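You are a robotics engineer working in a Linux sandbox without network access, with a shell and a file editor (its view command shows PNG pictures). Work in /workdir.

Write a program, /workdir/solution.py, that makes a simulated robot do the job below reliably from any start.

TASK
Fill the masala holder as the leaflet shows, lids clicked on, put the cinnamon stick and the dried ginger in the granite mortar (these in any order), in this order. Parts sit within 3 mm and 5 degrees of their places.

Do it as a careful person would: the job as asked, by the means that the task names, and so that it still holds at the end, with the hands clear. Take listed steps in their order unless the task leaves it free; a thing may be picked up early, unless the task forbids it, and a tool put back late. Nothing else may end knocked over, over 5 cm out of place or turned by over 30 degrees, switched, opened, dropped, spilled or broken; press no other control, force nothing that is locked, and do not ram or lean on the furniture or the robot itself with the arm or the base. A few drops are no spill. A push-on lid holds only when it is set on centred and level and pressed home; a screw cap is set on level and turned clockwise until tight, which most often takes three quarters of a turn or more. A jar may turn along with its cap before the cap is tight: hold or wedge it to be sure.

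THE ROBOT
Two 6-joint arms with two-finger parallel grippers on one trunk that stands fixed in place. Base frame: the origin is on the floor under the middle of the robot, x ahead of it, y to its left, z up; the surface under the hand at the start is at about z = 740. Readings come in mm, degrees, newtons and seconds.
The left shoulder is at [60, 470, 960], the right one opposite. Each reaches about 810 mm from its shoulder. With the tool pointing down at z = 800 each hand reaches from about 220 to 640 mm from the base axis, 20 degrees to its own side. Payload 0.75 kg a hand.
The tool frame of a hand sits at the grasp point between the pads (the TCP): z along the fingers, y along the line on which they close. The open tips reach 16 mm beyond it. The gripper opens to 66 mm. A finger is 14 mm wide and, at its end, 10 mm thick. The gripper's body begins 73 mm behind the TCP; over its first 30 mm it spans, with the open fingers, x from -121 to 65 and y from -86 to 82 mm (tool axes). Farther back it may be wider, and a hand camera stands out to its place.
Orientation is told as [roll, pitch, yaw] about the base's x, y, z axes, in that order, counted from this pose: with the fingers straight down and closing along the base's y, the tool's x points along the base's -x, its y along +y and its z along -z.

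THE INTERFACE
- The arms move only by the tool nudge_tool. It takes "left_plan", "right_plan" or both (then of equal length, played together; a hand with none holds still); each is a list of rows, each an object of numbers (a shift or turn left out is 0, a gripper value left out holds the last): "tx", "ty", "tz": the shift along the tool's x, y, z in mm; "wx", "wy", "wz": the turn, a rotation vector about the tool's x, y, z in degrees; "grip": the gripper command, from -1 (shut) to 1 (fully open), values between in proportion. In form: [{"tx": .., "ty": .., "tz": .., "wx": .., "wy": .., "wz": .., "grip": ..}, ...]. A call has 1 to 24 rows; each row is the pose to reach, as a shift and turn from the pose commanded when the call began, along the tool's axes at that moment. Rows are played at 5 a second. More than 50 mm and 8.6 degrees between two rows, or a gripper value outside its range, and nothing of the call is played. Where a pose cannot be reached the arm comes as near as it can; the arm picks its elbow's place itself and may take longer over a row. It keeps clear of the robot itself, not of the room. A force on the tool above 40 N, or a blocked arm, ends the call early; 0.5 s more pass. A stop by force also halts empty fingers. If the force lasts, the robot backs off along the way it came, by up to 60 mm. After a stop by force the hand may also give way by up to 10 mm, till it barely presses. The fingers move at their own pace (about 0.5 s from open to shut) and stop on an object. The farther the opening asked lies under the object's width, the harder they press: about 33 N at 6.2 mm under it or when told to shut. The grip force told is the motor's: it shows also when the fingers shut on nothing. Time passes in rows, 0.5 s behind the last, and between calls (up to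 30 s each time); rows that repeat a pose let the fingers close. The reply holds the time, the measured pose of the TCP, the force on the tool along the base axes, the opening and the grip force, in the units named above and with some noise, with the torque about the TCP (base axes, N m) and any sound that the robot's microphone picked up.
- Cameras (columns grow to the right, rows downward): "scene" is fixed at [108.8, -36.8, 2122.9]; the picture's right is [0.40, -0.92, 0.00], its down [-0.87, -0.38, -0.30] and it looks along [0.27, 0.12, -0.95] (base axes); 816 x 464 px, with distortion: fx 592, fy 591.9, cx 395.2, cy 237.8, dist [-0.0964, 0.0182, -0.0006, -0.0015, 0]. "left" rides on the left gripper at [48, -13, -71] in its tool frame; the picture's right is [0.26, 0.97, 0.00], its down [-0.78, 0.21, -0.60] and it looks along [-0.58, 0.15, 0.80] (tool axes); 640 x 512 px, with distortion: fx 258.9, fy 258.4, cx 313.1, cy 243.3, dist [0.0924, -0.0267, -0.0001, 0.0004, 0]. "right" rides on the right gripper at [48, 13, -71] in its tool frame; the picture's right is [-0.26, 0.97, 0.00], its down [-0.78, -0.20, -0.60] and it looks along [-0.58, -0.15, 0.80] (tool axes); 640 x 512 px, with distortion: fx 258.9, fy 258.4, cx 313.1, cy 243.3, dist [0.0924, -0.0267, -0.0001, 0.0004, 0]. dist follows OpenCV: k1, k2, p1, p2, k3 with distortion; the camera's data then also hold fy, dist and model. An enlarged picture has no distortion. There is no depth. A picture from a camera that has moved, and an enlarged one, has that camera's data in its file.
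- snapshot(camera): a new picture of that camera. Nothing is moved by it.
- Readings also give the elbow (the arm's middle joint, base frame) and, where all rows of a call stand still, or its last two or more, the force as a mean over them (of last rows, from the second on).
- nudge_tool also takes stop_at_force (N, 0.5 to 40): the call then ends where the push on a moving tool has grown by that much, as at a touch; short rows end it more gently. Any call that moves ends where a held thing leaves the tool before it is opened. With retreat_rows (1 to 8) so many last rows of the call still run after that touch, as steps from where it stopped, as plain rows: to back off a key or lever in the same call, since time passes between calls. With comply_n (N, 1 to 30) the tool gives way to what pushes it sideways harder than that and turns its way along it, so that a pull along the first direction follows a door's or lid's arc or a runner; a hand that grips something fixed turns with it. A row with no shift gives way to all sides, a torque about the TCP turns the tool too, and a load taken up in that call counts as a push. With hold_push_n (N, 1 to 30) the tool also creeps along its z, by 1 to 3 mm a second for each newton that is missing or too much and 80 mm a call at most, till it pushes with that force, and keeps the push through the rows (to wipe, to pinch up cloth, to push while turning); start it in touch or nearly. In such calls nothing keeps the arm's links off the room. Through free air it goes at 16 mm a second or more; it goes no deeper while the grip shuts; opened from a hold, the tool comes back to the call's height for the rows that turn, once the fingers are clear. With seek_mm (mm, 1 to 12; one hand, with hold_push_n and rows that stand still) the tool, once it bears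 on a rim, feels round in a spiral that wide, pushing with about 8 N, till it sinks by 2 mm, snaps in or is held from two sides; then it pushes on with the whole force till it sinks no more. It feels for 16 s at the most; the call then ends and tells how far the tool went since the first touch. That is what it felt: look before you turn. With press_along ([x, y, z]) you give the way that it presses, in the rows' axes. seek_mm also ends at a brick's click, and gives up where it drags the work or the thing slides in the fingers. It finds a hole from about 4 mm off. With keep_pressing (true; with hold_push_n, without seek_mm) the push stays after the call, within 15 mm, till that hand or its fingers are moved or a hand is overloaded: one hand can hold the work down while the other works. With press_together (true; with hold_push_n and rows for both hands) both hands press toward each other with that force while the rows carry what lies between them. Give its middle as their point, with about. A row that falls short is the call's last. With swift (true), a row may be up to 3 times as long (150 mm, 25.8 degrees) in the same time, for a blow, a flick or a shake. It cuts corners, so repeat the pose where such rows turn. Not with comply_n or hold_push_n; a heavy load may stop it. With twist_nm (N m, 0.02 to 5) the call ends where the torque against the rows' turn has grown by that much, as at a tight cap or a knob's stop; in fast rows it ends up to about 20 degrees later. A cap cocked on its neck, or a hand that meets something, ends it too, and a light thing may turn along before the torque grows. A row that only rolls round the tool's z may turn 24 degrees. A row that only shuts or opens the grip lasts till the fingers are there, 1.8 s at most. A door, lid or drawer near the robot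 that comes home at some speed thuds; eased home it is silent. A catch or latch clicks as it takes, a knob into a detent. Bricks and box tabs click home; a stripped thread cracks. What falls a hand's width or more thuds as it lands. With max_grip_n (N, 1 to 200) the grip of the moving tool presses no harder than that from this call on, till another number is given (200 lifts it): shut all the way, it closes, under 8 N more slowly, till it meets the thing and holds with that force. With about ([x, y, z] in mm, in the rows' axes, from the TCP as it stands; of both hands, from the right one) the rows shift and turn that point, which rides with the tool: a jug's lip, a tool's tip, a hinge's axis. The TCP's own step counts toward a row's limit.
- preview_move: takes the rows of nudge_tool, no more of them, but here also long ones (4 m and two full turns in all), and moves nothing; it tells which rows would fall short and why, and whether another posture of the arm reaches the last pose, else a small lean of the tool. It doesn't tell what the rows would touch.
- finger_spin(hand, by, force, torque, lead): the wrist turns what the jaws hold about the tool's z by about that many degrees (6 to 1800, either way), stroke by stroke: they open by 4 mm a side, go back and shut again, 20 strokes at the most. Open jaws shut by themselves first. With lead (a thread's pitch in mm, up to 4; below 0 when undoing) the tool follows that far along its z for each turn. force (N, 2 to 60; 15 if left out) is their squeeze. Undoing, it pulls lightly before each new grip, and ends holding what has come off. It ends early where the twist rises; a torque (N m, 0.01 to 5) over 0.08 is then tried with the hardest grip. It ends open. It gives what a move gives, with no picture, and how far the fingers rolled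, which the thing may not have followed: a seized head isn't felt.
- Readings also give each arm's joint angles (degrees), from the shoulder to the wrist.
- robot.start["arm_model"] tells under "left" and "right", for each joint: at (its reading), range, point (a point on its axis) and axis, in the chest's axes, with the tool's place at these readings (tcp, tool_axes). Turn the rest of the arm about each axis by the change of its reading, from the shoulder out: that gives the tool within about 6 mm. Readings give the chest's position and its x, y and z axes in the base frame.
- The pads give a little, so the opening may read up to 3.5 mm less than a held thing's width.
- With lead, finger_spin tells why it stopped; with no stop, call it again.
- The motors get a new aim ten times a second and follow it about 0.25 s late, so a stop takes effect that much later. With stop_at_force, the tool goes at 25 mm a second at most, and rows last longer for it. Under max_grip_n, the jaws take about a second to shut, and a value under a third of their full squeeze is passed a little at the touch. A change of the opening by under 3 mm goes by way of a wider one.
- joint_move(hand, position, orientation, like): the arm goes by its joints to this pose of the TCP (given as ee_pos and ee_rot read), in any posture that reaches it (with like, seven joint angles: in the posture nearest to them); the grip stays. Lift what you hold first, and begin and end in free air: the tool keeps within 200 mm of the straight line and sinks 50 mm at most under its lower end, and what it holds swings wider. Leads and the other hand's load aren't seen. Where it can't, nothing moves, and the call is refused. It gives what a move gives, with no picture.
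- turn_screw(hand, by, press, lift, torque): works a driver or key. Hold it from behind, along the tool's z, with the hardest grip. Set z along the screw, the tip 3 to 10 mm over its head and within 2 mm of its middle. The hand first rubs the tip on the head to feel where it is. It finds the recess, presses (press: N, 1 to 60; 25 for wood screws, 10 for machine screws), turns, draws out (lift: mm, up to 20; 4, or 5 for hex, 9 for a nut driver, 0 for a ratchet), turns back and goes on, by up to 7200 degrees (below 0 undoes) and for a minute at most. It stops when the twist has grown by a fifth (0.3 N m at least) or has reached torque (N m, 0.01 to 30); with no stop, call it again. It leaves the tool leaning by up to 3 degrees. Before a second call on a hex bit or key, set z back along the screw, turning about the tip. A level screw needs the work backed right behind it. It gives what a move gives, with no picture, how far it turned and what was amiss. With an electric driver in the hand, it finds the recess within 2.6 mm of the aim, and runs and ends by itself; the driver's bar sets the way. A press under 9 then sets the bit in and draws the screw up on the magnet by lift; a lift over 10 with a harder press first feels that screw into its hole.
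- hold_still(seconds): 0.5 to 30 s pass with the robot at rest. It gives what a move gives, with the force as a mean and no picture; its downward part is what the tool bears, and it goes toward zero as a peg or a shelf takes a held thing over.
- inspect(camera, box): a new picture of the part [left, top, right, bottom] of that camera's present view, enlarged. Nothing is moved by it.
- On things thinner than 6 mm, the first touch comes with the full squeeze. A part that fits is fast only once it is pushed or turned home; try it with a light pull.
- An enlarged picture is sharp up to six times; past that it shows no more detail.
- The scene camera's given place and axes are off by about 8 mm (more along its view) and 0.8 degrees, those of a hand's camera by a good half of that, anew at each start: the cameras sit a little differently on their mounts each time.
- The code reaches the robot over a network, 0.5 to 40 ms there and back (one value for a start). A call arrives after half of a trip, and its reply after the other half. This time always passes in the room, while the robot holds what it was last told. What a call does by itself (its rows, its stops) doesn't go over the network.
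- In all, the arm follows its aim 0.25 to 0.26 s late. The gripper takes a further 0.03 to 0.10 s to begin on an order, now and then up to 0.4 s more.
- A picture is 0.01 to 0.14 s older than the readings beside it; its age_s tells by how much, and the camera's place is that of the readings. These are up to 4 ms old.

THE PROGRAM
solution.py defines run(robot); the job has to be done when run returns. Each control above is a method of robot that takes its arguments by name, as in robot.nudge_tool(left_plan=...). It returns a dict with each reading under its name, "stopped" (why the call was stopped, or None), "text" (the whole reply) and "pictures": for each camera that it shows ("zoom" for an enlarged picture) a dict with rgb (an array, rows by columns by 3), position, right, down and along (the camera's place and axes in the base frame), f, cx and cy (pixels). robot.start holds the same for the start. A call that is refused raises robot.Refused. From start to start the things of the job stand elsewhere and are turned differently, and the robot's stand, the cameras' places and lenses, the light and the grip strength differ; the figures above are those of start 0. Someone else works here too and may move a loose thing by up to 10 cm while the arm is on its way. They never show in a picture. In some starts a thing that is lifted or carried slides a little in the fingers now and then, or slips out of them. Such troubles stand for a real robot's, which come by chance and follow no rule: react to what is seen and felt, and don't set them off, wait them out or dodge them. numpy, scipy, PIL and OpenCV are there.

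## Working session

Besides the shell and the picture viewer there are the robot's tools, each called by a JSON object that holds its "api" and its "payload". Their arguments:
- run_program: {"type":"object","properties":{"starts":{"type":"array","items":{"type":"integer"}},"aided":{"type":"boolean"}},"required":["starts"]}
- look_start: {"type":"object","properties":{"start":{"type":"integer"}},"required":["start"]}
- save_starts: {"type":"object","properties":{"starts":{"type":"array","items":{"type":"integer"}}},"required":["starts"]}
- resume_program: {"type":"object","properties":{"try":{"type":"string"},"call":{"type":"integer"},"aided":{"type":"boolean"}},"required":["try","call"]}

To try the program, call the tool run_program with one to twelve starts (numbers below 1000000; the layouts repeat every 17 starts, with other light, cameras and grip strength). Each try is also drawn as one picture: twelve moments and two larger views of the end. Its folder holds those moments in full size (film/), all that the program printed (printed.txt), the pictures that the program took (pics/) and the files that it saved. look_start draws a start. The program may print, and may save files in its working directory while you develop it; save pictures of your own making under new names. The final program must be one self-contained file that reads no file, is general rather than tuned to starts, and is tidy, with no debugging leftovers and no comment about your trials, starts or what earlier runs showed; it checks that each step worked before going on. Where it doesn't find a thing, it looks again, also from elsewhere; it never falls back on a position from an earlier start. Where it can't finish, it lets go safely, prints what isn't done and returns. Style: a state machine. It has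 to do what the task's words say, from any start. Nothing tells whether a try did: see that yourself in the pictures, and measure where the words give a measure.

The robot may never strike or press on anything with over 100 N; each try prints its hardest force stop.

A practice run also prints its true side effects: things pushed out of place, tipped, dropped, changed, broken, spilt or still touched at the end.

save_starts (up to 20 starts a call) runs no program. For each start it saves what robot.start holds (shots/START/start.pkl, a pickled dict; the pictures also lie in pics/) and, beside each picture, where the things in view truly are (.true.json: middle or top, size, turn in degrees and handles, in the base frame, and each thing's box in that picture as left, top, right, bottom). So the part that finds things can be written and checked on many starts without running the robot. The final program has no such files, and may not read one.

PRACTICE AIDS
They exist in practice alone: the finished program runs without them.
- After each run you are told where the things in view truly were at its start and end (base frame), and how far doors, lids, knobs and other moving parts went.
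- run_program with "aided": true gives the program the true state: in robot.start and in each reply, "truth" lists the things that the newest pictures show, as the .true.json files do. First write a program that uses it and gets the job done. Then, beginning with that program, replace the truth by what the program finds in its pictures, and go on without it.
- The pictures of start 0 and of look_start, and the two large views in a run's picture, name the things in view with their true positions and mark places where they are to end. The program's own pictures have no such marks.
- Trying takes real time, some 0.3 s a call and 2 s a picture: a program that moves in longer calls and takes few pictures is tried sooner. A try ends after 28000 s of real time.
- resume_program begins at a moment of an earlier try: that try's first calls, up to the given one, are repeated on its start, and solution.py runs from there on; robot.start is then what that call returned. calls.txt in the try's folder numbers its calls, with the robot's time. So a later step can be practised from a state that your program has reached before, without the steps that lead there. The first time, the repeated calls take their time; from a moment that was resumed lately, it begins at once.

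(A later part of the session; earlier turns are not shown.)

{"api": "run_program", "payload": {"starts": [1029,1030,1032,1033,1034,1035,1036,1037,1038,1040,1045,1048]}}

```text
start 1029: the program ran to its end; ended at 751 s after 584 calls; force stops 0; side effects: none; picture: runs/034_start1029/film.png
truly, at the start (base frame, mm): teak masala holder middle [447.0, 68.0, 756.0], turned -90.0 degrees; clove tin middle [267.0, 461.0, 772.0], turned -105.0 degrees; cardamom tin middle [399.0, 506.0, 769.0], turned 19.0 degrees; pepper tin middle [281.0, 232.0, 772.0], turned -30.0 degrees; tea leaf tin middle [662.0, 174.0, 766.0], turned 45.0 degrees; granite mortar middle [299.0, -250.0, 773.0], turned -66.0 degrees; granite pestle middle [520.0, -212.0, 760.0], turned -90.0 degrees; wooden scoop middle [421.0, -282.0, 755.0], turned 149.0 degrees; steel tin lid middle [537.0, 542.0, 747.0], turned 145.0 degrees; steel tin lid middle [637.0, 81.0, 751.0], turned -42.0 degrees; steel tin lid middle [560.0, 362.0, 753.0], turned 123.0 degrees; steel tin lid middle [632.0, 268.0, 751.0], turned -12.0 degrees; cinnamon stick middle [279.0, 67.0, 754.0], turned 103.0 degrees; dried ginger middle [296.0, -29.0, 754.0], turned 113.0 degrees; cream work board middle [432.0, 68.0, 745.0], turned -90.0 degrees
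truly, at the end (base frame, mm): teak masala holder middle [447.0, 68.0, 756.0], turned -90.0 degrees; clove tin middle [514.0, 187.0, 780.0], turned -146.0 degrees; cardamom tin middle [514.0, 108.0, 780.0], turned -52.0 degrees; pepper tin middle [512.0, 29.0, 780.0], turned 53.0 degrees; tea leaf tin middle [512.0, -52.0, 780.0], turned 11.0 degrees; granite mortar middle [400.0, 152.0, 781.0], turned -91.0 degrees; granite pestle middle [425.0, -8.0, 768.0], turned -90.0 degrees; wooden scoop middle [372.0, -8.0, 763.0], turned -91.0 degrees; steel tin lid middle [514.0, 108.0, 803.0], turned 96.0 degrees; steel tin lid middle [514.0, 187.0, 803.0], turned -92.0 degrees; steel tin lid middle [512.0, 29.0, 803.0], turned 90.0 degrees; steel tin lid middle [512.0, -52.0, 803.0], turned -54.0 degrees; cinnamon stick middle [401.0, 152.0, 779.0], turned 138.0 degrees; dried ginger middle [401.0, 152.0, 795.0], turned 136.0 degrees

start 1030: the program ran to its end; ended at 869 s after 538 calls; force stops 0; side effects: none; picture: runs/034_start1030/film.png
truly, at the start (base frame, mm): teak masala holder middle [553.0, -13.0, 756.0], turned -5.0 degrees; clove tin middle [562.0, 154.0, 772.0], turned 42.0 degrees; cardamom tin middle [658.0, 170.0, 772.0], turned -115.0 degrees; pepper tin middle [468.0, 263.0, 772.0], turned -168.0 degrees; tea leaf tin middle [716.0, 350.0, 766.0], turned 150.0 degrees; granite mortar middle [335.0, -270.0, 773.0], turned 170.0 degrees; granite pestle middle [570.0, -262.0, 760.0], turned -90.0 degrees; wooden scoop middle [454.0, -343.0, 755.0], turned 96.0 degrees; steel tin lid middle [335.0, 240.0, 753.0], turned 82.0 degrees; steel tin lid middle [397.0, 335.0, 753.0], turned -11.0 degrees; steel tin lid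 middle [643.0, 259.0, 753.0], turned -6.0 degrees; steel tin lid middle [460.0, 419.0, 753.0], turned 50.0 degrees; cinnamon stick middle [348.0, 172.0, 754.0], turned -79.0 degrees; dried ginger middle [516.0, -167.0, 754.0], turned 157.0 degrees; cream work board middle [482.0, 18.0, 745.0], turned -90.0 degrees
truly, at the end (base frame, mm): teak masala holder middle [514.0, -23.0, 756.0], turned 3.0 degrees; clove tin middle [392.0, 36.0, 780.0], turned 22.0 degrees; cardamom tin middle [471.0, 40.0, 780.0], turned -135.0 degrees; pepper tin middle [552.0, 45.0, 780.0], turned -142.0 degrees; tea leaf tin middle [631.0, 48.0, 780.0], turned 134.0 degrees; granite mortar middle [433.0, -74.0, 781.0], turned -179.0 degrees; granite pestle middle [589.0, -41.0, 768.0], turned 3.0 degrees; wooden scoop middle [592.0, -92.0, 763.0], turned 3.0 degrees; steel tin lid middle [392.0, 36.0, 803.0], turned 80.0 degrees; steel tin lid middle [471.0, 40.0, 803.0], turned -24.0 degrees; steel tin lid middle [631.0, 48.0, 803.0], turned -2.0 degrees; steel tin lid middle [552.0, 45.0, 803.0], turned 87.0 degrees; cinnamon stick middle [433.0, -75.0, 779.0], turned -58.0 degrees; dried ginger middle [440.0, -66.0, 790.0], turned -126.0 degrees

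start 1032: the program ran to its end; ended at 856 s after 644 calls; force stops 0; side effects: none; picture: runs/034_start1032/film.png
truly, at the start (base frame, mm): teak masala holder middle [495.0, 4.0, 756.0], turned -91.0 degrees; clove tin middle [657.0, 144.0, 772.0], turned -134.0 degrees; cardamom tin middle [314.0, 166.0, 772.0], turned 57.0 degrees; pepper tin middle [337.0, 96.0, 772.0], turned 90.0 degrees; tea leaf tin middle [310.0, 354.0, 772.0], turned 128.0 degrees; granite mortar middle [448.0, -241.0, 773.0], turned 89.0 degrees; granite pestle middle [565.0, -277.0, 760.0], turned -91.0 degrees; wooden scoop middle [475.0, -362.0, 755.0], turned -141.0 degrees; steel tin lid middle [459.0, 347.0, 753.0], turned 85.0 degrees; steel tin lid middle [616.0, 226.0, 753.0], turned 40.0 degrees; steel tin lid middle [650.0, 424.0, 752.0], turned -139.0 degrees; steel tin lid middle [715.0, 258.0, 747.0], turned 9.0 degrees; cinnamon stick middle [427.0, 207.0, 754.0], turned 152.0 degrees; dried ginger middle [348.0, -3.0, 754.0], turned 11.0 degrees; cream work board middle [480.0, 4.0, 745.0], turned -91.0 degrees
truly, at the end (base frame, mm): teak masala holder middle [515.0, -19.0, 756.0], turned -91.0 degrees; clove tin middle [584.0, 101.0, 780.0], turned -141.0 degrees; cardamom tin middle [581.0, 21.0, 780.0], turned 135.0 degrees; pepper tin middle [579.0, -60.0, 780.0], turned 64.0 degrees; tea leaf tin middle [578.0, -140.0, 780.0], turned 53.0 degrees; granite mortar middle [471.0, 67.0, 781.0], turned 11.0 degrees; granite pestle middle [490.0, -93.0, 768.0], turned -91.0 degrees; wooden scoop middle [438.0, -91.0, 763.0], turned -91.0 degrees; steel tin lid middle [579.0, -60.0, 803.0], turned -1.0 degrees; steel tin lid middle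 [584.0, 101.0, 803.0], turned 28.0 degrees; steel tin lid middle [581.0, 21.0, 803.0], turned 169.0 degrees; steel tin lid middle [578.0, -140.0, 803.0], turned -60.0 degrees; cinnamon stick middle [460.0, 59.0, 783.0], turned 127.0 degrees; dried ginger middle [473.0, 70.0, 779.0], turned -46.0 degrees
Setback: the left hand's pictures of the holder do not agree

start 1033: the program ran to its end; ended at 628 s after 514 calls; force stops 0; side effects: mt pepper on the floor; picture: runs/034_start1033/film.png
truly, at the start (base frame, mm): teak masala holder middle [509.0, 77.0, 756.0], turned -96.0 degrees; clove tin middle [410.0, 407.0, 772.0], turned -20.0 degrees; cardamom tin middle [614.0, 387.0, 772.0], turned -79.0 degrees; pepper tin middle [307.0, 424.0, 772.0], turned -133.0 degrees; tea leaf tin middle [696.0, 117.0, 766.0], turned 90.0 degrees; granite mortar middle [461.0, -234.0, 773.0], turned 116.0 degrees; granite pestle middle [570.0, -212.0, 760.0], turned -90.0 degrees; wooden scoop middle [363.0, -210.0, 755.0], turned 90.0 degrees; steel tin lid middle [544.0, 490.0, 753.0], turned 46.0 degrees; steel tin lid middle [684.0, 249.0, 751.0], turned 48.0 degrees; steel tin lid middle [541.0, 329.0, 753.0], turned 168.0 degrees; steel tin lid middle [699.0, 415.0, 747.0], turned -125.0 degrees; cinnamon stick middle [335.0, 64.0, 754.0], turned 40.0 degrees; dried ginger middle [324.0, 195.0, 754.0], turned 64.0 degrees; cream work board middle [482.0, 68.0, 745.0], turned -90.0 degrees
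truly, at the end (base frame, mm): teak masala holder middle [508.0, 78.0, 756.0], turned -96.0 degrees; clove tin middle [587.0, 191.0, 780.0], turned -47.0 degrees; cardamom tin middle [577.0, 110.0, 780.0], turned -105.0 degrees; tea leaf tin middle [560.0, -47.0, 780.0], turned 73.0 degrees; granite mortar middle [461.0, -234.0, 773.0], turned 116.0 degrees; granite pestle middle [570.0, -212.0, 760.0], turned -90.0 degrees; wooden scoop middle [363.0, -210.0, 755.0], turned 90.0 degrees; steel tin lid middle [544.0, 490.0, 753.0], turned 46.0 degrees; steel tin lid middle [684.0, 249.0, 751.0], turned 48.0 degrees; steel tin lid middle [541.0, 329.0, 753.0], turned 168.0 degrees; steel tin lid middle [699.0, 415.0, 747.0], turned -125.0 degrees; cinnamon stick middle [335.0, 64.0, 754.0], turned 40.0 degrees; dried ginger middle [324.0, 195.0, 754.0], turned 64.0 degrees
Setback: stopped in row 10 (left hand): the held thing left the tool; the commanded pose is now the measured one
Setback: no way is seen to get the pepper tin in its well
Setback: no way is seen to get the pepper tin in its well
Setback: no way is seen to get the pepper tin in its well
Setback: no way is seen to get the pepper tin in its well
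Setback: no way is seen to get the pepper tin in its well
Setback: no way is seen to get the pepper tin in its well
Setback: no way is seen to get the pepper tin in its well
Setback: no way is seen to get the pepper tin in its well
Not done: pepper tin in its well
Not done: lid on the clove tin
Not done: lid on the cardamom tin
Not done: lid on the pepper tin
Not done: lid on the tea tin
Not done: mortar in its recess
Not done: pestle in its slot
Not done: scoop in its slot
Not done: cinnamon in the mortar
Not done: ginger in the mortar

start 1034: the program ran to its end; ended at 883 s after 597 calls; force stops 0; side effects: none; picture: runs/034_start1034/film.png
truly, at the start (base frame, mm): teak masala holder middle [533.0, -159.0, 756.0], turned -88.0 degrees; clove tin middle [566.0, 112.0, 772.0], turned -17.0 degrees; cardamom tin middle [442.0, 79.0, 772.0], turned -46.0 degrees; pepper tin middle [356.0, 202.0, 772.0], turned 15.0 degrees; tea leaf tin middle [395.0, 275.0, 772.0], turned -159.0 degrees; granite mortar middle [481.0, -453.0, 773.0], turned 169.0 degrees; granite pestle middle [567.0, -401.0, 760.0], turned -91.0 degrees; wooden scoop middle [353.0, -443.0, 755.0], turned -150.0 degrees; steel tin lid middle [327.0, 34.0, 753.0], turned -92.0 degrees; steel tin lid middle [485.0, 315.0, 751.0], turned 19.0 degrees; steel tin lid middle [599.0, 188.0, 753.0], turned -123.0 degrees; steel tin lid middle [597.0, 296.0, 753.0], turned 51.0 degrees; cinnamon stick middle [315.0, -43.0, 754.0], turned 63.0 degrees; dried ginger middle [333.0, -273.0, 754.0], turned 56.0 degrees; cream work board middle [485.0, -119.0, 745.0], turned -91.0 degrees
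truly, at the end (base frame, mm): teak masala holder middle [533.0, -159.0, 756.0], turned -88.0 degrees; clove tin middle [595.0, -36.0, 780.0], turned -72.0 degrees; cardamom tin middle [597.0, -117.0, 780.0], turned -65.0 degrees; pepper tin middle [600.0, -196.0, 780.0], turned -13.0 degrees; tea leaf tin middle [603.0, -276.0, 780.0], turned 166.0 degrees; granite mortar middle [485.0, -77.0, 781.0], turned 168.0 degrees; granite pestle middle [513.0, -234.0, 768.0], turned -87.0 degrees; wooden scoop middle [460.0, -238.0, 763.0], turned -88.0 degrees; steel tin lid middle [595.0, -36.0, 803.0], turned -135.0 degrees; steel tin lid middle [597.0, -117.0, 803.0], turned -71.0 degrees; steel tin lid middle [603.0, -276.0, 803.0], turned 156.0 degrees; steel tin lid middle [600.0, -196.0, 803.0], turned -21.0 degrees; cinnamon stick middle [494.0, -86.0, 782.0], turned 41.0 degrees; dried ginger middle [481.0, -74.0, 779.0], turned 38.0 degrees

start 1035: the program ran to its end; ended at 937 s after 639 calls; force stops 0; side effects: none; picture: runs/034_start1035/film.png
truly, at the start (base frame, mm): teak masala holder middle [447.0, -32.0, 756.0], turned -90.0 degrees; clove tin middle [280.0, 130.0, 772.0], turned -56.0 degrees; cardamom tin middle [594.0, 93.0, 772.0], turned -94.0 degrees; pepper tin middle [413.0, 396.0, 771.0], turned 88.0 degrees; tea leaf tin middle [507.0, 402.0, 770.0], turned 101.0 degrees; granite mortar middle [410.0, -395.0, 773.0], turned 38.0 degrees; granite pestle middle [520.0, -312.0, 760.0], turned -90.0 degrees; wooden scoop middle [318.0, -243.0, 755.0], turned 175.0 degrees; steel tin lid middle [653.0, 184.0, 747.0], turned -114.0 degrees; steel tin lid middle [496.0, 318.0, 753.0], turned -87.0 degrees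; steel tin lid middle [304.0, 353.0, 753.0], turned -100.0 degrees; steel tin lid middle [588.0, 301.0, 753.0], turned -87.0 degrees; cinnamon stick middle [601.0, -43.0, 754.0], turned 11.0 degrees; dried ginger middle [299.0, -182.0, 754.0], turned -126.0 degrees; cream work board middle [432.0, -32.0, 745.0], turned -90.0 degrees
truly, at the end (base frame, mm): teak masala holder middle [446.0, -31.0, 756.0], turned -90.0 degrees; clove tin middle [511.0, 89.0, 780.0], turned -10.0 degrees; cardamom tin middle [511.0, 10.0, 780.0], turned -122.0 degrees; pepper tin middle [512.0, -71.0, 780.0], turned -8.0 degrees; tea leaf tin middle [512.0, -151.0, 780.0], turned 47.0 degrees; granite mortar middle [399.0, 53.0, 781.0], turned -15.0 degrees; granite pestle middle [423.0, -107.0, 768.0], turned -90.0 degrees; wooden scoop middle [372.0, -108.0, 763.0], turned -90.0 degrees; steel tin lid middle [512.0, -71.0, 803.0], turned -127.0 degrees; steel tin lid middle [511.0, 89.0, 803.0], turned -108.0 degrees; steel tin lid middle [512.0, -151.0, 803.0], turned -119.0 degrees; steel tin lid middle [511.0, 10.0, 803.0], turned -105.0 degrees; cinnamon stick middle [400.0, 53.0, 779.0], turned 131.0 degrees; dried ginger middle [401.0, 52.0, 795.0], turned -52.0 degrees
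Setback: the cardamom tin is not where it was

start 1036: the program ran to its end; ended at 935 s after 628 calls; force stops 0; side effects: none; picture: runs/034_start1036/film.png
truly, at the start (base frame, mm): teak masala holder middle [447.0, 68.0, 756.0], turned -90.0 degrees; clove tin middle [359.0, 501.0, 770.0], turned -83.0 degrees; cardamom tin middle [408.0, 381.0, 772.0], turned -63.0 degrees; pepper tin middle [262.0, 453.0, 772.0], turned -104.0 degrees; tea leaf tin middle [263.0, 244.0, 772.0], turned -52.0 degrees; granite mortar middle [402.0, -177.0, 773.0], turned 90.0 degrees; granite pestle middle [520.0, -212.0, 760.0], turned -90.0 degrees; wooden scoop middle [601.0, -99.0, 755.0], turned 77.0 degrees; steel tin lid middle [430.0, 458.0, 753.0], turned 0.0 degrees; steel tin lid middle [674.0, 168.0, 747.0], turned 1.0 degrees; steel tin lid middle [602.0, 268.0, 753.0], turned -156.0 degrees; steel tin lid middle [570.0, 461.0, 753.0], turned -83.0 degrees; cinnamon stick middle [586.0, 155.0, 754.0], turned -90.0 degrees; dried ginger middle [282.0, 133.0, 754.0], turned 6.0 degrees; cream work board middle [432.0, 68.0, 745.0], turned -90.0 degrees; blue tea towel middle [770.0, 530.0, 758.0]
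truly, at the end (base frame, mm): teak masala holder middle [449.0, 70.0, 756.0], turned -91.0 degrees; clove tin middle [518.0, 189.0, 780.0], turned -154.0 degrees; cardamom tin middle [516.0, 110.0, 780.0], turned -58.0 degrees; pepper tin middle [514.0, 30.0, 780.0], turned -25.0 degrees; tea leaf tin middle [513.0, -51.0, 780.0], turned 34.0 degrees; granite mortar middle [405.0, 155.0, 781.0], turned -67.0 degrees; granite pestle middle [426.0, -4.0, 768.0], turned -90.0 degrees; wooden scoop middle [374.0, -5.0, 763.0], turned -90.0 degrees; steel tin lid middle [516.0, 110.0, 803.0], turned -38.0 degrees; steel tin lid middle [518.0, 189.0, 803.0], turned -50.0 degrees; steel tin lid middle [513.0, -51.0, 803.0], turned -151.0 degrees; steel tin lid middle [514.0, 30.0, 803.0], turned -127.0 degrees; cinnamon stick middle [405.0, 146.0, 790.0], turned 83.0 degrees; dried ginger middle [404.0, 160.0, 779.0], turned -43.0 degrees
Setback: the lid is no longer in sight
Setback: stopped in row 12 (right hand): the held thing left the tool; the commanded pose is now the measured one

start 1037: the program ran to its end; ended at 812 s after 645 calls; force stops 0; side effects: none; picture: runs/034_start1037/film.png
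truly, at the start (base frame, mm): teak masala holder middle [499.0, 66.0, 756.0], turned -90.0 degrees; clove tin middle [389.0, 362.0, 772.0], turned -88.0 degrees; cardamom tin middle [310.0, 316.0, 772.0], turned 137.0 degrees; pepper tin middle [567.0, 404.0, 772.0], turned -119.0 degrees; tea leaf tin middle [318.0, 58.0, 772.0], turned -107.0 degrees; granite mortar middle [452.0, -243.0, 773.0], turned 107.0 degrees; granite pestle middle [571.0, -214.0, 760.0], turned -90.0 degrees; wooden scoop middle [321.0, -157.0, 755.0], turned -95.0 degrees; steel tin lid middle [654.0, 162.0, 753.0], turned 120.0 degrees; steel tin lid middle [444.0, 501.0, 751.0], turned -99.0 degrees; steel tin lid middle [652.0, 403.0, 753.0], turned 110.0 degrees; steel tin lid middle [558.0, 564.0, 747.0], turned -8.0 degrees; cinnamon stick middle [584.0, 295.0, 754.0], turned 70.0 degrees; dried ginger middle [335.0, 166.0, 754.0], turned -42.0 degrees; cream work board middle [484.0, 66.0, 745.0], turned -90.0 degrees
truly, at the end (base frame, mm): teak masala holder middle [495.0, 68.0, 756.0], turned -90.0 degrees; clove tin middle [560.0, 188.0, 780.0], turned -99.0 degrees; cardamom tin middle [562.0, 108.0, 780.0], turned 72.0 degrees; pepper tin middle [562.0, 27.0, 780.0], turned 167.0 degrees; tea leaf tin middle [561.0, -52.0, 780.0], turned -132.0 degrees; granite mortar middle [449.0, 151.0, 781.0], turned 116.0 degrees; granite pestle middle [472.0, -7.0, 768.0], turned -90.0 degrees; wooden scoop middle [421.0, -6.0, 763.0], turned -90.0 degrees; steel tin lid middle [561.0, -52.0, 803.0], turned 70.0 degrees; steel tin lid middle [560.0, 188.0, 803.0], turned -150.0 degrees; steel tin lid middle [562.0, 27.0, 803.0], turned 74.0 degrees; steel tin lid middle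 [562.0, 108.0, 803.0], turned -56.0 degrees; cinnamon stick middle [449.0, 151.0, 779.0], turned -39.0 degrees; dried ginger middle [449.0, 151.0, 795.0], turned -41.0 degrees
Setback: the lid is no longer in sight

start 1038: the program ran to its end; ended at 974 s after 609 calls; force stops 0; side effects: none; picture: runs/034_start1038/film.png
truly, at the start (base frame, mm): teak masala holder middle [497.0, -32.0, 756.0], turned -90.0 degrees; clove tin middle [356.0, 126.0, 772.0], turned 179.0 degrees; cardamom tin middle [346.0, 354.0, 772.0], turned -101.0 degrees; pepper tin middle [449.0, 235.0, 772.0], turned -141.0 degrees; tea leaf tin middle [645.0, 370.0, 772.0], turned -52.0 degrees; granite mortar middle [458.0, -310.0, 773.0], turned -16.0 degrees; granite pestle middle [570.0, -312.0, 760.0], turned -90.0 degrees; wooden scoop middle [325.0, -292.0, 755.0], turned 118.0 degrees; steel tin lid middle [539.0, 358.0, 753.0], turned 80.0 degrees; steel tin lid middle [721.0, 291.0, 747.0], turned -3.0 degrees; steel tin lid middle [685.0, 120.0, 751.0], turned -29.0 degrees; steel tin lid middle [455.0, 375.0, 753.0], turned -97.0 degrees; cinnamon stick middle [309.0, 268.0, 754.0], turned -96.0 degrees; dried ginger middle [322.0, -185.0, 754.0], turned -2.0 degrees; cream work board middle [482.0, -32.0, 745.0], turned -90.0 degrees
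truly, at the end (base frame, mm): teak masala holder middle [500.0, -29.0, 756.0], turned -91.0 degrees; clove tin middle [568.0, 91.0, 780.0], turned 161.0 degrees; cardamom tin middle [566.0, 11.0, 780.0], turned -32.0 degrees; pepper tin middle [565.0, -69.0, 780.0], turned 137.0 degrees; tea leaf tin middle [563.0, -149.0, 780.0], turned -123.0 degrees; granite mortar middle [455.0, 55.0, 781.0], turned 20.0 degrees; granite pestle middle [475.0, -101.0, 768.0], turned -91.0 degrees; wooden scoop middle [423.0, -104.0, 763.0], turned -92.0 degrees; steel tin lid middle [568.0, 91.0, 803.0], turned 55.0 degrees; steel tin lid middle [563.0, -149.0, 803.0], turned -74.0 degrees; steel tin lid middle [566.0, 11.0, 803.0], turned -75.0 degrees; steel tin lid middle [565.0, -69.0, 803.0], turned -135.0 degrees; cinnamon stick middle [466.0, 67.0, 787.0], turned -45.0 degrees; dried ginger middle [456.0, 56.0, 779.0], turned 133.0 degrees

start 1040: the program ran to its end; ended at 806 s after 591 calls; force stops 0; side effects: none; picture: runs/034_start1040/film.png
truly, at the start (base frame, mm): teak masala holder middle [497.0, 18.0, 756.0], turned -90.0 degrees; clove tin middle [371.0, 235.0, 772.0], turned 60.0 degrees; cardamom tin middle [333.0, 70.0, 772.0], turned 66.0 degrees; pepper tin middle [360.0, 386.0, 772.0], turned -15.0 degrees; tea leaf tin middle [355.0, 155.0, 772.0], turned -95.0 degrees; granite mortar middle [477.0, -334.0, 773.0], turned -130.0 degrees; granite pestle middle [570.0, -262.0, 760.0], turned -90.0 degrees; wooden scoop middle [328.0, -285.0, 755.0], turned -68.0 degrees; steel tin lid middle [724.0, 267.0, 747.0], turned -129.0 degrees; steel tin lid middle [519.0, 447.0, 752.0], turned -17.0 degrees; steel tin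 lid middle [682.0, 92.0, 751.0], turned 22.0 degrees; steel tin lid middle [562.0, 257.0, 753.0], turned 125.0 degrees; cinnamon stick middle [382.0, 312.0, 754.0], turned -164.0 degrees; dried ginger middle [306.0, 272.0, 754.0], turned -140.0 degrees; cream work board middle [482.0, 18.0, 745.0], turned -90.0 degrees
truly, at the end (base frame, mm): teak masala holder middle [490.0, 20.0, 756.0], turned -90.0 degrees; clove tin middle [557.0, 141.0, 780.0], turned 84.0 degrees; cardamom tin middle [556.0, 60.0, 780.0], turned 112.0 degrees; pepper tin middle [557.0, -20.0, 780.0], turned 55.0 degrees; tea leaf tin middle [555.0, -101.0, 780.0], turned -106.0 degrees; granite mortar middle [443.0, 105.0, 781.0], turned -172.0 degrees; granite pestle middle [469.0, -56.0, 768.0], turned -90.0 degrees; wooden scoop middle [415.0, -55.0, 763.0], turned -90.0 degrees; steel tin lid middle [557.0, -20.0, 803.0], turned -156.0 degrees; steel tin lid middle [555.0, -101.0, 803.0], turned -94.0 degrees; steel tin lid middle [557.0, 141.0, 803.0], turned 79.0 degrees; steel tin lid middle [556.0, 60.0, 803.0], turned 129.0 degrees; cinnamon stick middle [445.0, 107.0, 779.0], turned 137.0 degrees; dried ginger middle [444.0, 106.0, 795.0], turned 138.0 degrees

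start 1045: the program ran to its end; ended at 903 s after 715 calls; force stops 0; side effects: none; picture: runs/034_start1045/film.png
truly, at the start (base frame, mm): teak masala holder middle [507.0, -44.0, 756.0], turned -90.0 degrees; clove tin middle [318.0, 127.0, 772.0], turned 178.0 degrees; cardamom tin middle [538.0, 458.0, 766.0], turned -74.0 degrees; pepper tin middle [436.0, 388.0, 770.0], turned 169.0 degrees; tea leaf tin middle [694.0, 76.0, 769.0], turned -119.0 degrees; granite mortar middle [475.0, -339.0, 773.0], turned -160.0 degrees; granite pestle middle [581.0, -324.0, 760.0], turned -90.0 degrees; wooden scoop middle [355.0, -227.0, 755.0], turned 113.0 degrees; steel tin lid middle [513.0, 289.0, 753.0], turned -9.0 degrees; steel tin lid middle [489.0, 189.0, 753.0], turned 137.0 degrees; steel tin lid middle [655.0, 331.0, 753.0], turned 54.0 degrees; steel tin lid middle [662.0, 190.0, 753.0], turned -102.0 degrees; cinnamon stick middle [377.0, 191.0, 754.0], turned -138.0 degrees; dried ginger middle [364.0, -66.0, 754.0], turned 20.0 degrees; cream work board middle [492.0, -44.0, 745.0], turned -90.0 degrees
truly, at the end (base frame, mm): teak masala holder middle [506.0, -44.0, 756.0], turned -90.0 degrees; clove tin middle [573.0, 77.0, 780.0], turned -119.0 degrees; cardamom tin middle [571.0, -4.0, 780.0], turned -28.0 degrees; pepper tin middle [574.0, -82.0, 780.0], turned 106.0 degrees; tea leaf tin middle [573.0, -162.0, 780.0], turned 153.0 degrees; granite mortar middle [459.0, 42.0, 781.0], turned -94.0 degrees; granite pestle middle [486.0, -118.0, 768.0], turned -90.0 degrees; wooden scoop middle [433.0, -118.0, 763.0], turned -89.0 degrees; steel tin lid middle [574.0, -82.0, 803.0], turned -39.0 degrees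; steel tin lid middle [573.0, -162.0, 803.0], turned 133.0 degrees; steel tin lid middle [573.0, 77.0, 803.0], turned 29.0 degrees; steel tin lid middle [571.0, -4.0, 803.0], turned -121.0 degrees; cinnamon stick middle [463.0, 38.0, 787.0], turned 130.0 degrees; dried ginger middle [449.0, 49.0, 778.0], turned 53.0 degrees

start 1048: the program ran to its end; ended at 900 s after 586 calls; force stops 0; side effects: none; picture: runs/034_start1048/film.png
truly, at the start (base frame, mm): teak masala holder middle [494.0, 2.0, 756.0], turned -91.0 degrees; clove tin middle [423.0, 272.0, 772.0], turned 155.0 degrees; cardamom tin middle [346.0, 218.0, 772.0], turned -18.0 degrees; pepper tin middle [523.0, 234.0, 772.0], turned 180.0 degrees; tea leaf tin middle [657.0, 154.0, 772.0], turned -131.0 degrees; granite mortar middle [323.0, -263.0, 773.0], turned -9.0 degrees; granite pestle middle [561.0, -280.0, 760.0], turned -91.0 degrees; wooden scoop middle [614.0, -290.0, 755.0], turned -93.0 degrees; steel tin lid middle [562.0, 425.0, 753.0], turned 153.0 degrees; steel tin lid middle [418.0, 429.0, 753.0], turned -7.0 degrees; steel tin lid middle [597.0, 249.0, 753.0], turned 94.0 degrees; steel tin lid middle [650.0, 57.0, 753.0], turned -175.0 degrees; cinnamon stick middle [312.0, 0.0, 754.0], turned -141.0 degrees; dried ginger middle [637.0, -80.0, 754.0], turned 21.0 degrees; cream work board middle [479.0, 2.0, 745.0], turned -91.0 degrees
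truly, at the end (base frame, mm): teak masala holder middle [491.0, 0.0, 756.0], turned -91.0 degrees; clove tin middle [560.0, 118.0, 780.0], turned 148.0 degrees; cardamom tin middle [557.0, 39.0, 780.0], turned -98.0 degrees; pepper tin middle [556.0, -42.0, 780.0], turned 83.0 degrees; tea leaf tin middle [554.0, -121.0, 780.0], turned 171.0 degrees; granite mortar middle [448.0, 85.0, 781.0], turned -73.0 degrees; granite pestle middle [468.0, -76.0, 768.0], turned -91.0 degrees; wooden scoop middle [416.0, -73.0, 763.0], turned -92.0 degrees; steel tin lid middle [560.0, 118.0, 803.0], turned 104.0 degrees; steel tin lid middle [554.0, -121.0, 803.0], turned -113.0 degrees; steel tin lid middle [557.0, 39.0, 803.0], turned 85.0 degrees; steel tin lid middle [556.0, -42.0, 803.0], turned -169.0 degrees; cinnamon stick middle [449.0, 85.0, 779.0], turned -43.0 degrees; dried ginger middle [447.0, 86.0, 795.0], turned 136.0 degrees
```

```bash
cd /workdir; grep -n -B16 -A6 "held thing left" runs/034_start1033/out.txt | cut -c1-260 | head -50; cat dev/st_slips.py | head -40
```

```text
35-    down [ 1.   0.  -0.1] 0.2 [-5.3, 3.8, 2.5] []
36- 174.8 release
37- 178.6 check
38-    check [-0.75 -0.5   0.1 ] lean 0.2 yaw 50.6 pitch -0.2 support 0.84 119 holder 0.85 35 []
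39- 178.6 survey
40-    48 holder [508.73  80.63] -96.4 mor(462,-231,746/0) car(615,390,746/0) clo(412,410,746/0) pep(309,427,746/0) lid(542,331,746/0) lid(683,251,744/8) lid(700,417,741/2) lid(545,491,746/12) pes(570,-209,746/0) sco(364,-208,746/0) cin(336,67,746/0) gin(325,1
41- 185.3 choose
42-    pepper left to pepper tin in its well tilt 30 effort 4.7 
43- 185.3 approach
44-    found [ 0.45 -0.56  0.13] lean 0.1 (0.0) yaw 0.0 support 0.69 0.67 113
45- 196.6 grasp
46-    found [ 0.04 -0.27 -0.09] lean 0.2 (0.1) yaw 0.0 support 0.72 0.72 122
47-    at [-0.84 -0.66  0.04] dz 0.4 q2 18.2 q5 45.6
48-    width 43.2 33.0
49- 202.1 carry
50-    STOP time_s: 206.4 | left_ee_pos: [326.5, 420.8, 852.3] | left_ee_rot: [-1.4, -31.0, -96.3] | left_wrist_force: [2.1, 0.0, 0.2] | left_moment: [-0.1, 0.08, 0.0] | left_gripper_width: 0.2 | left_finger_force: 24.2 | left_joint angles: [-10.5, 6.4, 0.0, 1
51:SETBACK Stopped('stopped in row 10 (left hand): the held thing left the tool; the commanded pose is now the measured one') 
52- 206.4 recover
53- 210.3 survey
54-    60 holder [508.73  80.64] -96.4 mor(462,-231,746/0) car(615,390,746/0) clo(412,410,746/0) lid(542,331,746/0) lid(683,251,744/7) lid(700,417,741/2) lid(545,491,746/12) pes(570,-209,746/0) sco(364,-208,746/0) cin(336,67,746/0) gin(325,197,746/0)
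55- 217.0 choose
56- 217.0 search
57-    left 
import glob,re,sys
n=0
for f in sorted(glob.glob('/workdir/runs/0*/out.txt')):
    run=f.split('/')[-2]
    if run<'016' or run[:3] in ('028',) or (len(sys.argv)>1 and run<sys.argv[1]): continue
    L=open(f).read().split('\n'); n+=1; carries=0; t0=0; mv=''; where=''
    for i,l in enumerate(L):
        if re.match(r'\s+\w+ (left|right) to ',l): mv=' '.join(l.split()[:2])+' '+' '.join(l.split()[-4:]); name=l.split()[0][:3]
        m=re.match(r'\s*([\d.]+) carry',l)
        if m: carries+=1; t0=float(m.group(1))
        if re.match(r'\s+\d+ holder \[',l): last=l
        if 'STOP' in l: stop=l
        if 'SETBACK' in l and ('left the tool' in l or 'slipped out' in l):
            t=float(re.search(r'[\d.]+',L[i+1]).group()); hand=mv.split()[1]
            nxt=next((x for x in L[i:] if re.match(r'\s+\d+ holder \[',x)),'')
            a=set(re.findall(name+r'!?\([^)]*\)',last)); b=set(re.findall(name+r'!?\([^)]*\)',nxt))
            print(run,mv,'#%d'%carries,'dt %.1f'%(t-t0),re.search(r'ee_pos: (\[[^]]*\])',stop).group(1) if 'left the tool' in l else '',' '.join(a-b),'->',' '.join(b-a))
print(n,'runs')
```

View /workdir/runs/034_start1033/film.png

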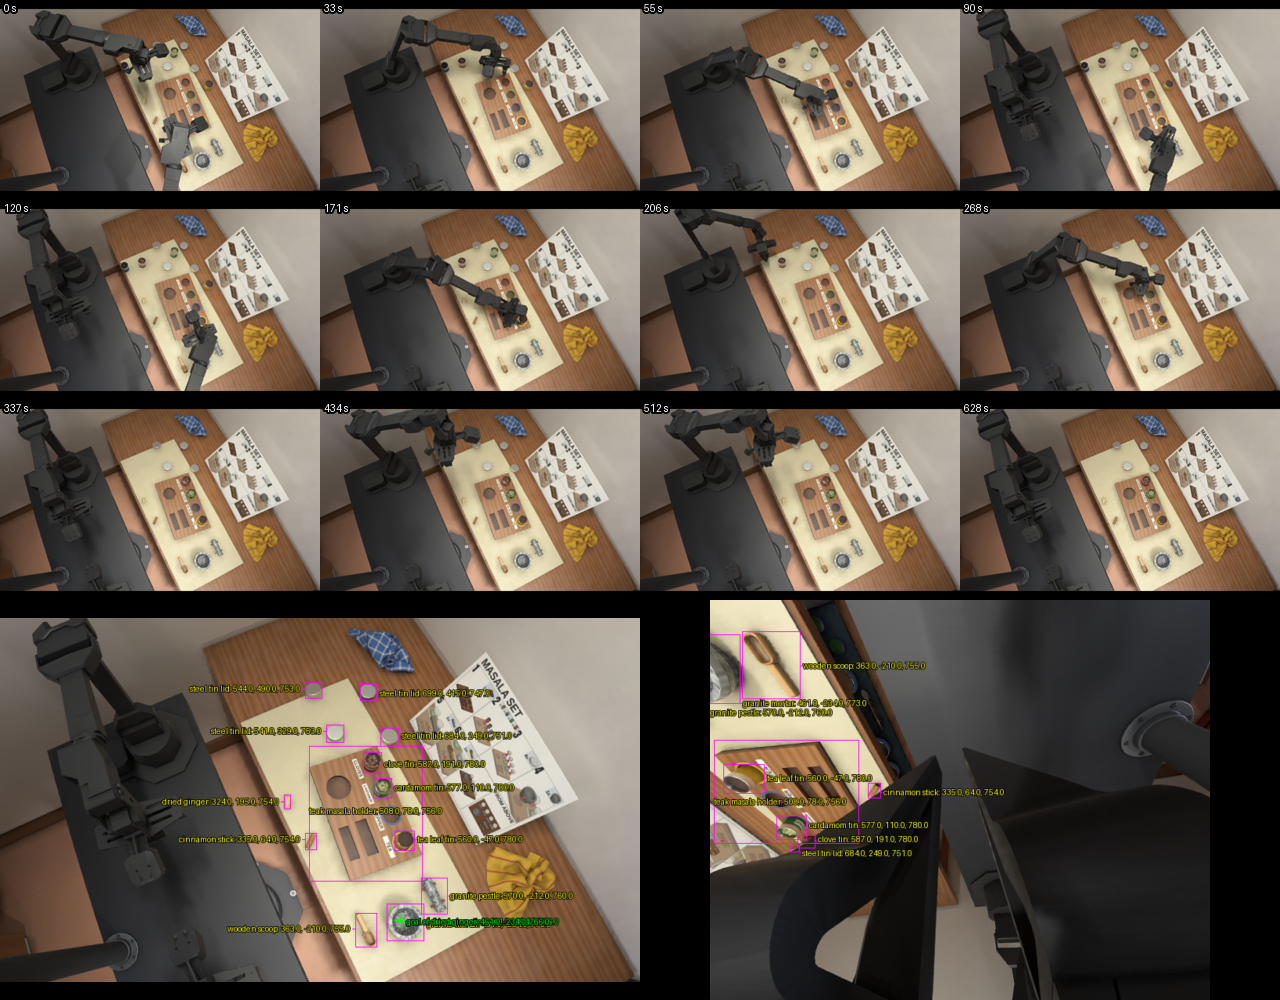

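```bash
cd /workdir && ./py dev/st_slips.py | cut -c1-200 | grep -v '^03[02]'; echo; ./py dev/st_slips.py 030 | grep '^03[02]' | cut -c1-170 | head -70; cat dev/t_route.py; ls dev/moves | wc -l
```

```text
016_start3 pepper left tilt 39 effort 6.2 #2 dt 3.5 [445.3, 334.2, 802.1] pep(362,387,746/0) -> pep(424,385,746/0)
019_start58 mortar left tilt 39 effort 3.9 #14 dt 1.4 [401.3, -2.7, 868.9] mor(435,19,778/15) -> mor(426,10,773/9)
021_start44 mortar right tilt 0 effort 0.4 #11 dt 2.2 [58.0, 148.6, 1095.7] mor(333,-271,746/0) -> 
021_start45 clove left tilt 8 effort 1.2 #7 dt 2.9 [432.2, 259.9, 838.8] clo(422,268,746/0) -> clo(424,268,746/0)
027_start23 pepper right tilt 39 effort 5.9 #2 dt 2.2 [58.9, 147.5, 1096.6] pep(377,85,746/0) -> pep(375,68,746/0)
027_start43 pepper left tilt 16 effort 2.7 #1 dt 2.7 [290.5, 218.1, 823.6] pep(270,246,746/0) -> pep(267,240,746/0)
029_start1005 tea left tilt 35 effort 4.8 #2 dt 5.6 [622.5, 151.0, 864.1] tea(634,406,740/1) -> tea!(678,-252,740/0)
029_start1006 mortar right tilt 30 effort 10.7 #11 dt 2.3 [57.7, 148.3, 1094.9] mor(473,-331,746/0) -> mor(479,-334,746/0)
029_start1016 tea left tilt 48 effort 9.2 #1 dt 3.7 [605.0, 3.1, 846.4] tea(696,119,740/1) -> tea!(658,-7,746/0)
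031_start1013 scoop right tilt 16 effort 4.4 #13 dt 4.4 [59.5, 149.8, 1095.5] sco(450,-351,746/0) -> sco(458,-364,746/0)
031_start1019 mortar right tilt 24 effort 6.9 #9 dt 4.0 [59.3, 149.6, 1093.3] mor(401,-163,746/0) -> mor(404,-158,746/0)
034_start1033 pepper left tilt 30 effort 4.7 #2 dt 4.3 [326.5, 420.8, 852.3] pep(309,427,746/0) -> 
034_start1036 mortar right tilt 24 effort 7.0 #11 dt 3.4 [59.3, 147.4, 1097.7] mor(396,-184,746/0) -> mor(398,-119,761/26)
101 runs

030_start1005 pepper left tilt 16 effort 2.5 #1 dt 5.8 [418.2, 240.5, 831.6] pep(346,310,746/0) -> pep(394,286,746/0)
"""draw the carrying routes of the cached moves"""
from t_plan import *
ims=[]; rows=[]
for s in map(int,sys.argv[1:]):
    w=copy.deepcopy(W[s]); w.slack=0; im=np.full((330,600,3),255,np.uint8)
    px=lambda p: np.c_[(650-p[:,1])/2,(835-p[:,0])/2].astype(np.int32)
    im[cv2.resize((w.clutter>0)[::-1,::-1].astype(np.uint8),None,fx=1,fy=1)[:315,7:607].nonzero()]=210
    box=lambda F,S: px(apply(F,np.array([(-1,-1,0),(1,-1,0),(1,1,0),(-1,1,0)])*(S[0]/2,S[1]/2,0)))
    cv2.polylines(im,[box(w.board,BOARD_SIZE),box(w.holder,HOLDER_SIZE)],True,(0,0,0))
    for m in pickle.load(open('/workdir/dev/moves/moves_%d.pkl'%s,'rb')):
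        w.holder=m['holder']; arm=next(a for a in arms if a.hand==m['hand']); held=Thing(m['name'],inverse(m['grasp']))
        arm.tool=m['start']@m['grasp']; arm.opening=GRIPS[held.kind_name].width
        goal=shifted(m['end'],UP*(28+m['depth']))@m['grasp']; t0=time.time()
        legs=route(arm,goal,Terrain(w,[Thing(*o) for o in m['others']]),held); dt=time.time()-t0
        path=np.array([p for leg in legs for p in leg]); foot=(path@held.pose)[:,:3,3]; h=foot[:,2]-w.surface(foot)
        J=arm.model.rough_joints(path); mass=held.kind.mass
        up=(np.diff(J[:,1])<-0.02*DEG)&overloaded(J[1:],mass)
        rows.append((s,m['name'],dt,joint_room(J).min()/DEG,np.abs(np.diff(J,axis=0)).max()/DEG,up.sum(),h.max(),np.linalg.norm(np.diff(foot,axis=0),axis=1).sum(),(max(lean_of(p@held.pose) for p in path)-max(lean_of(m["start"]),lean_of(m["end"])))/DEG))
        P=px(foot)
        for a,b,hh in zip(P,P[1:],h): cv2.line(im,tuple(map(int,a)),tuple(map(int,b)),(int(np.clip(255-hh*3,0,255)),140*(m['hand']=='right'),int(np.clip(hh*3,0,255))),1,cv2.LINE_AA)
        cv2.putText(im,m['name'][:3],tuple(map(int,P[0])),0,.35,(0,0,0))
    cv2.putText(im,str(s),(5,20),0,.7,(0,0,0)); ims.append(im)
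print('cpu max %.1f mean %.1f; mean top height %.0f, mean length %.0f'%(max(r[2] for r in rows),np.mean([r[2] for r in rows]),np.mean([r[6] for r in rows]),np.mean([r[7] for r in rows])))
for r in rows:
    if r[3]<1 or r[4]>10 or r[5] or r[6]>130 or r[8]>3: print("%d %s cpu %.1f room %.1f jump %.1f overloaded-up %d top %.0f len %.0f lean %.0f"%r)
ims+=[ims[0]*0]*(len(ims)%2); cv2.imwrite('/tmp/m.png',np.vstack([np.hstack(ims[i:i+2]) for i in range(0,len(ims),2)])[:1000])
17
```

```bash
cd /workdir && cat dev/x_drop2.py dev/st_drops.py; ./py dev/st_drops.py 2>&1 | cut -c1-150 | head -80; cat dev/mk_moves.py | head -30
```

```text
DROP_NAMES, LAST_STAGE, DROPS_EACH = SPICES, 0, 1


def run(robot):
    """Practice only: let things fall at a random point of the carry."""
    rng = np.random.default_rng(int(abs(robot.start['left_ee_pos'][0]) * 10))
    job = Job(robot)
    plain, dropped, choose = job.carry, collections.Counter(), job.choose
    def carry():
        name, arm = job.held.name, job.move.arm
        if not (name in DROP_NAMES and job.tries == 0 and not job.held.fallen and job.move.end is not job.move.start and dropped[name] < DROPS_EACH):
            return plain()
        dropped[name] += 1
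        play = arm.play
        def dropping(commands, **options):
            del arm.play
            row = int(rng.integers(7, max(len(commands) - 3, 9)))
            keep_from = max(row - 18, 0)
            if keep_from: play(commands[:keep_from])
            nudge = robot.nudge_tool
            class R:
                def __getattr__(s, n): return getattr(robot, n)
                def nudge_tool(s, **k):
                    rows = k[arm.hand + '_plan']; rows[max(len(rows) - 4, 0)]['grip'] = min((arm.opening + 7) / 33 - 1, 1)
                    return nudge(**k)
            arm.robot = R()
            try: play(commands[keep_from:row + 3])
            finally: arm.robot = robot
            note('    DROP', name, row, 'of', len(commands), (arm.tool @ job.held.pose)[:3, 3])
            job.setbacks -= 1
            raise Stopped('INJECTED drop')
        arm.play = dropping
        return plain()
    def choose_until():
        if all(seat in job.done for seat in itertools.chain(*STAGES[:LAST_STAGE + 1])):
            job.done = list(SEATS)
            return job.finish
        return choose()
    job.carry, job.choose = carry, choose_until
    job.run()
import glob,re,sys
for f in sorted(glob.glob('/workdir/runs/%s_*/out.txt'%sys.argv[1])):
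    L=open(f).read().split('\n'); print(f.split('/')[-2][4:],next(' '.join(l.split()[1:5]) for l in L if re.match(r'\s+\d+ holder \[',l)))
    for i,l in enumerate(L):
        if re.match(r'\s+\d+ holder \[',l): last=l
        if ' DROP' in l:
            name=l.split()[1][:3]; nxt=next((x for x in L[i:] if re.match(r'\s+\d+ holder \[',x)),'')
            a=set(re.findall(name+r'!?\([^)]*\)',last)); b=set(re.findall(name+r'!?\([^)]*\)',nxt))
            print('   ',L[i+2].split()[0],name,*l.split()[2:5],re.sub(r'\.\d*','',l[l.index('['):]),'->',' '.join(b-a) or '?')
Traceback (most recent call last):
  File "/workdir/dev/st_drops.py", line 2, in <module>
    for f in sorted(glob.glob('/workdir/runs/%s_*/out.txt'%sys.argv[1])):
                                                           ~~~~~~~~^^^
IndexError: list index out of range
"""cache the planned moves of the layouts in /tmp/moves_N.pkl"""
from t_plan import *
for s in map(int,sys.argv[1:]):
    w=copy.deepcopy(W[s]); w.first_holder=w.holder; done=[]; out=[]; w.slack=0; w.room_in_view=np.full(GRID.shape[:2],999.)
    for _ in range(40):
        P=Planner(arms,w,done)
        if not P.due: break
        pull=P.pull() if not done else None
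        m=P.room_for(pull) if pull else P.next_move()
        if pull and not m: w.holder=pull.holder; continue
        if m is None: break
        out.append(dict(hand=m.arm.hand,name=m.thing.name,grasp=m.grasp,start=m.start,end=m.end,depth=m.seat.depth if m.seat else 0,holder=w.holder,
                        others=[(t.name,t.pose) for t in w.things+P.placed if t is not m.thing]))
        m.thing.pose=m.end if m.seat else levelled(m.end,746)
        if m.seat: done.append(m.seat); w.things.remove(m.thing)
    pickle.dump(out,open('/workdir/dev/moves/moves_%d.pkl'%s,'wb'))
```

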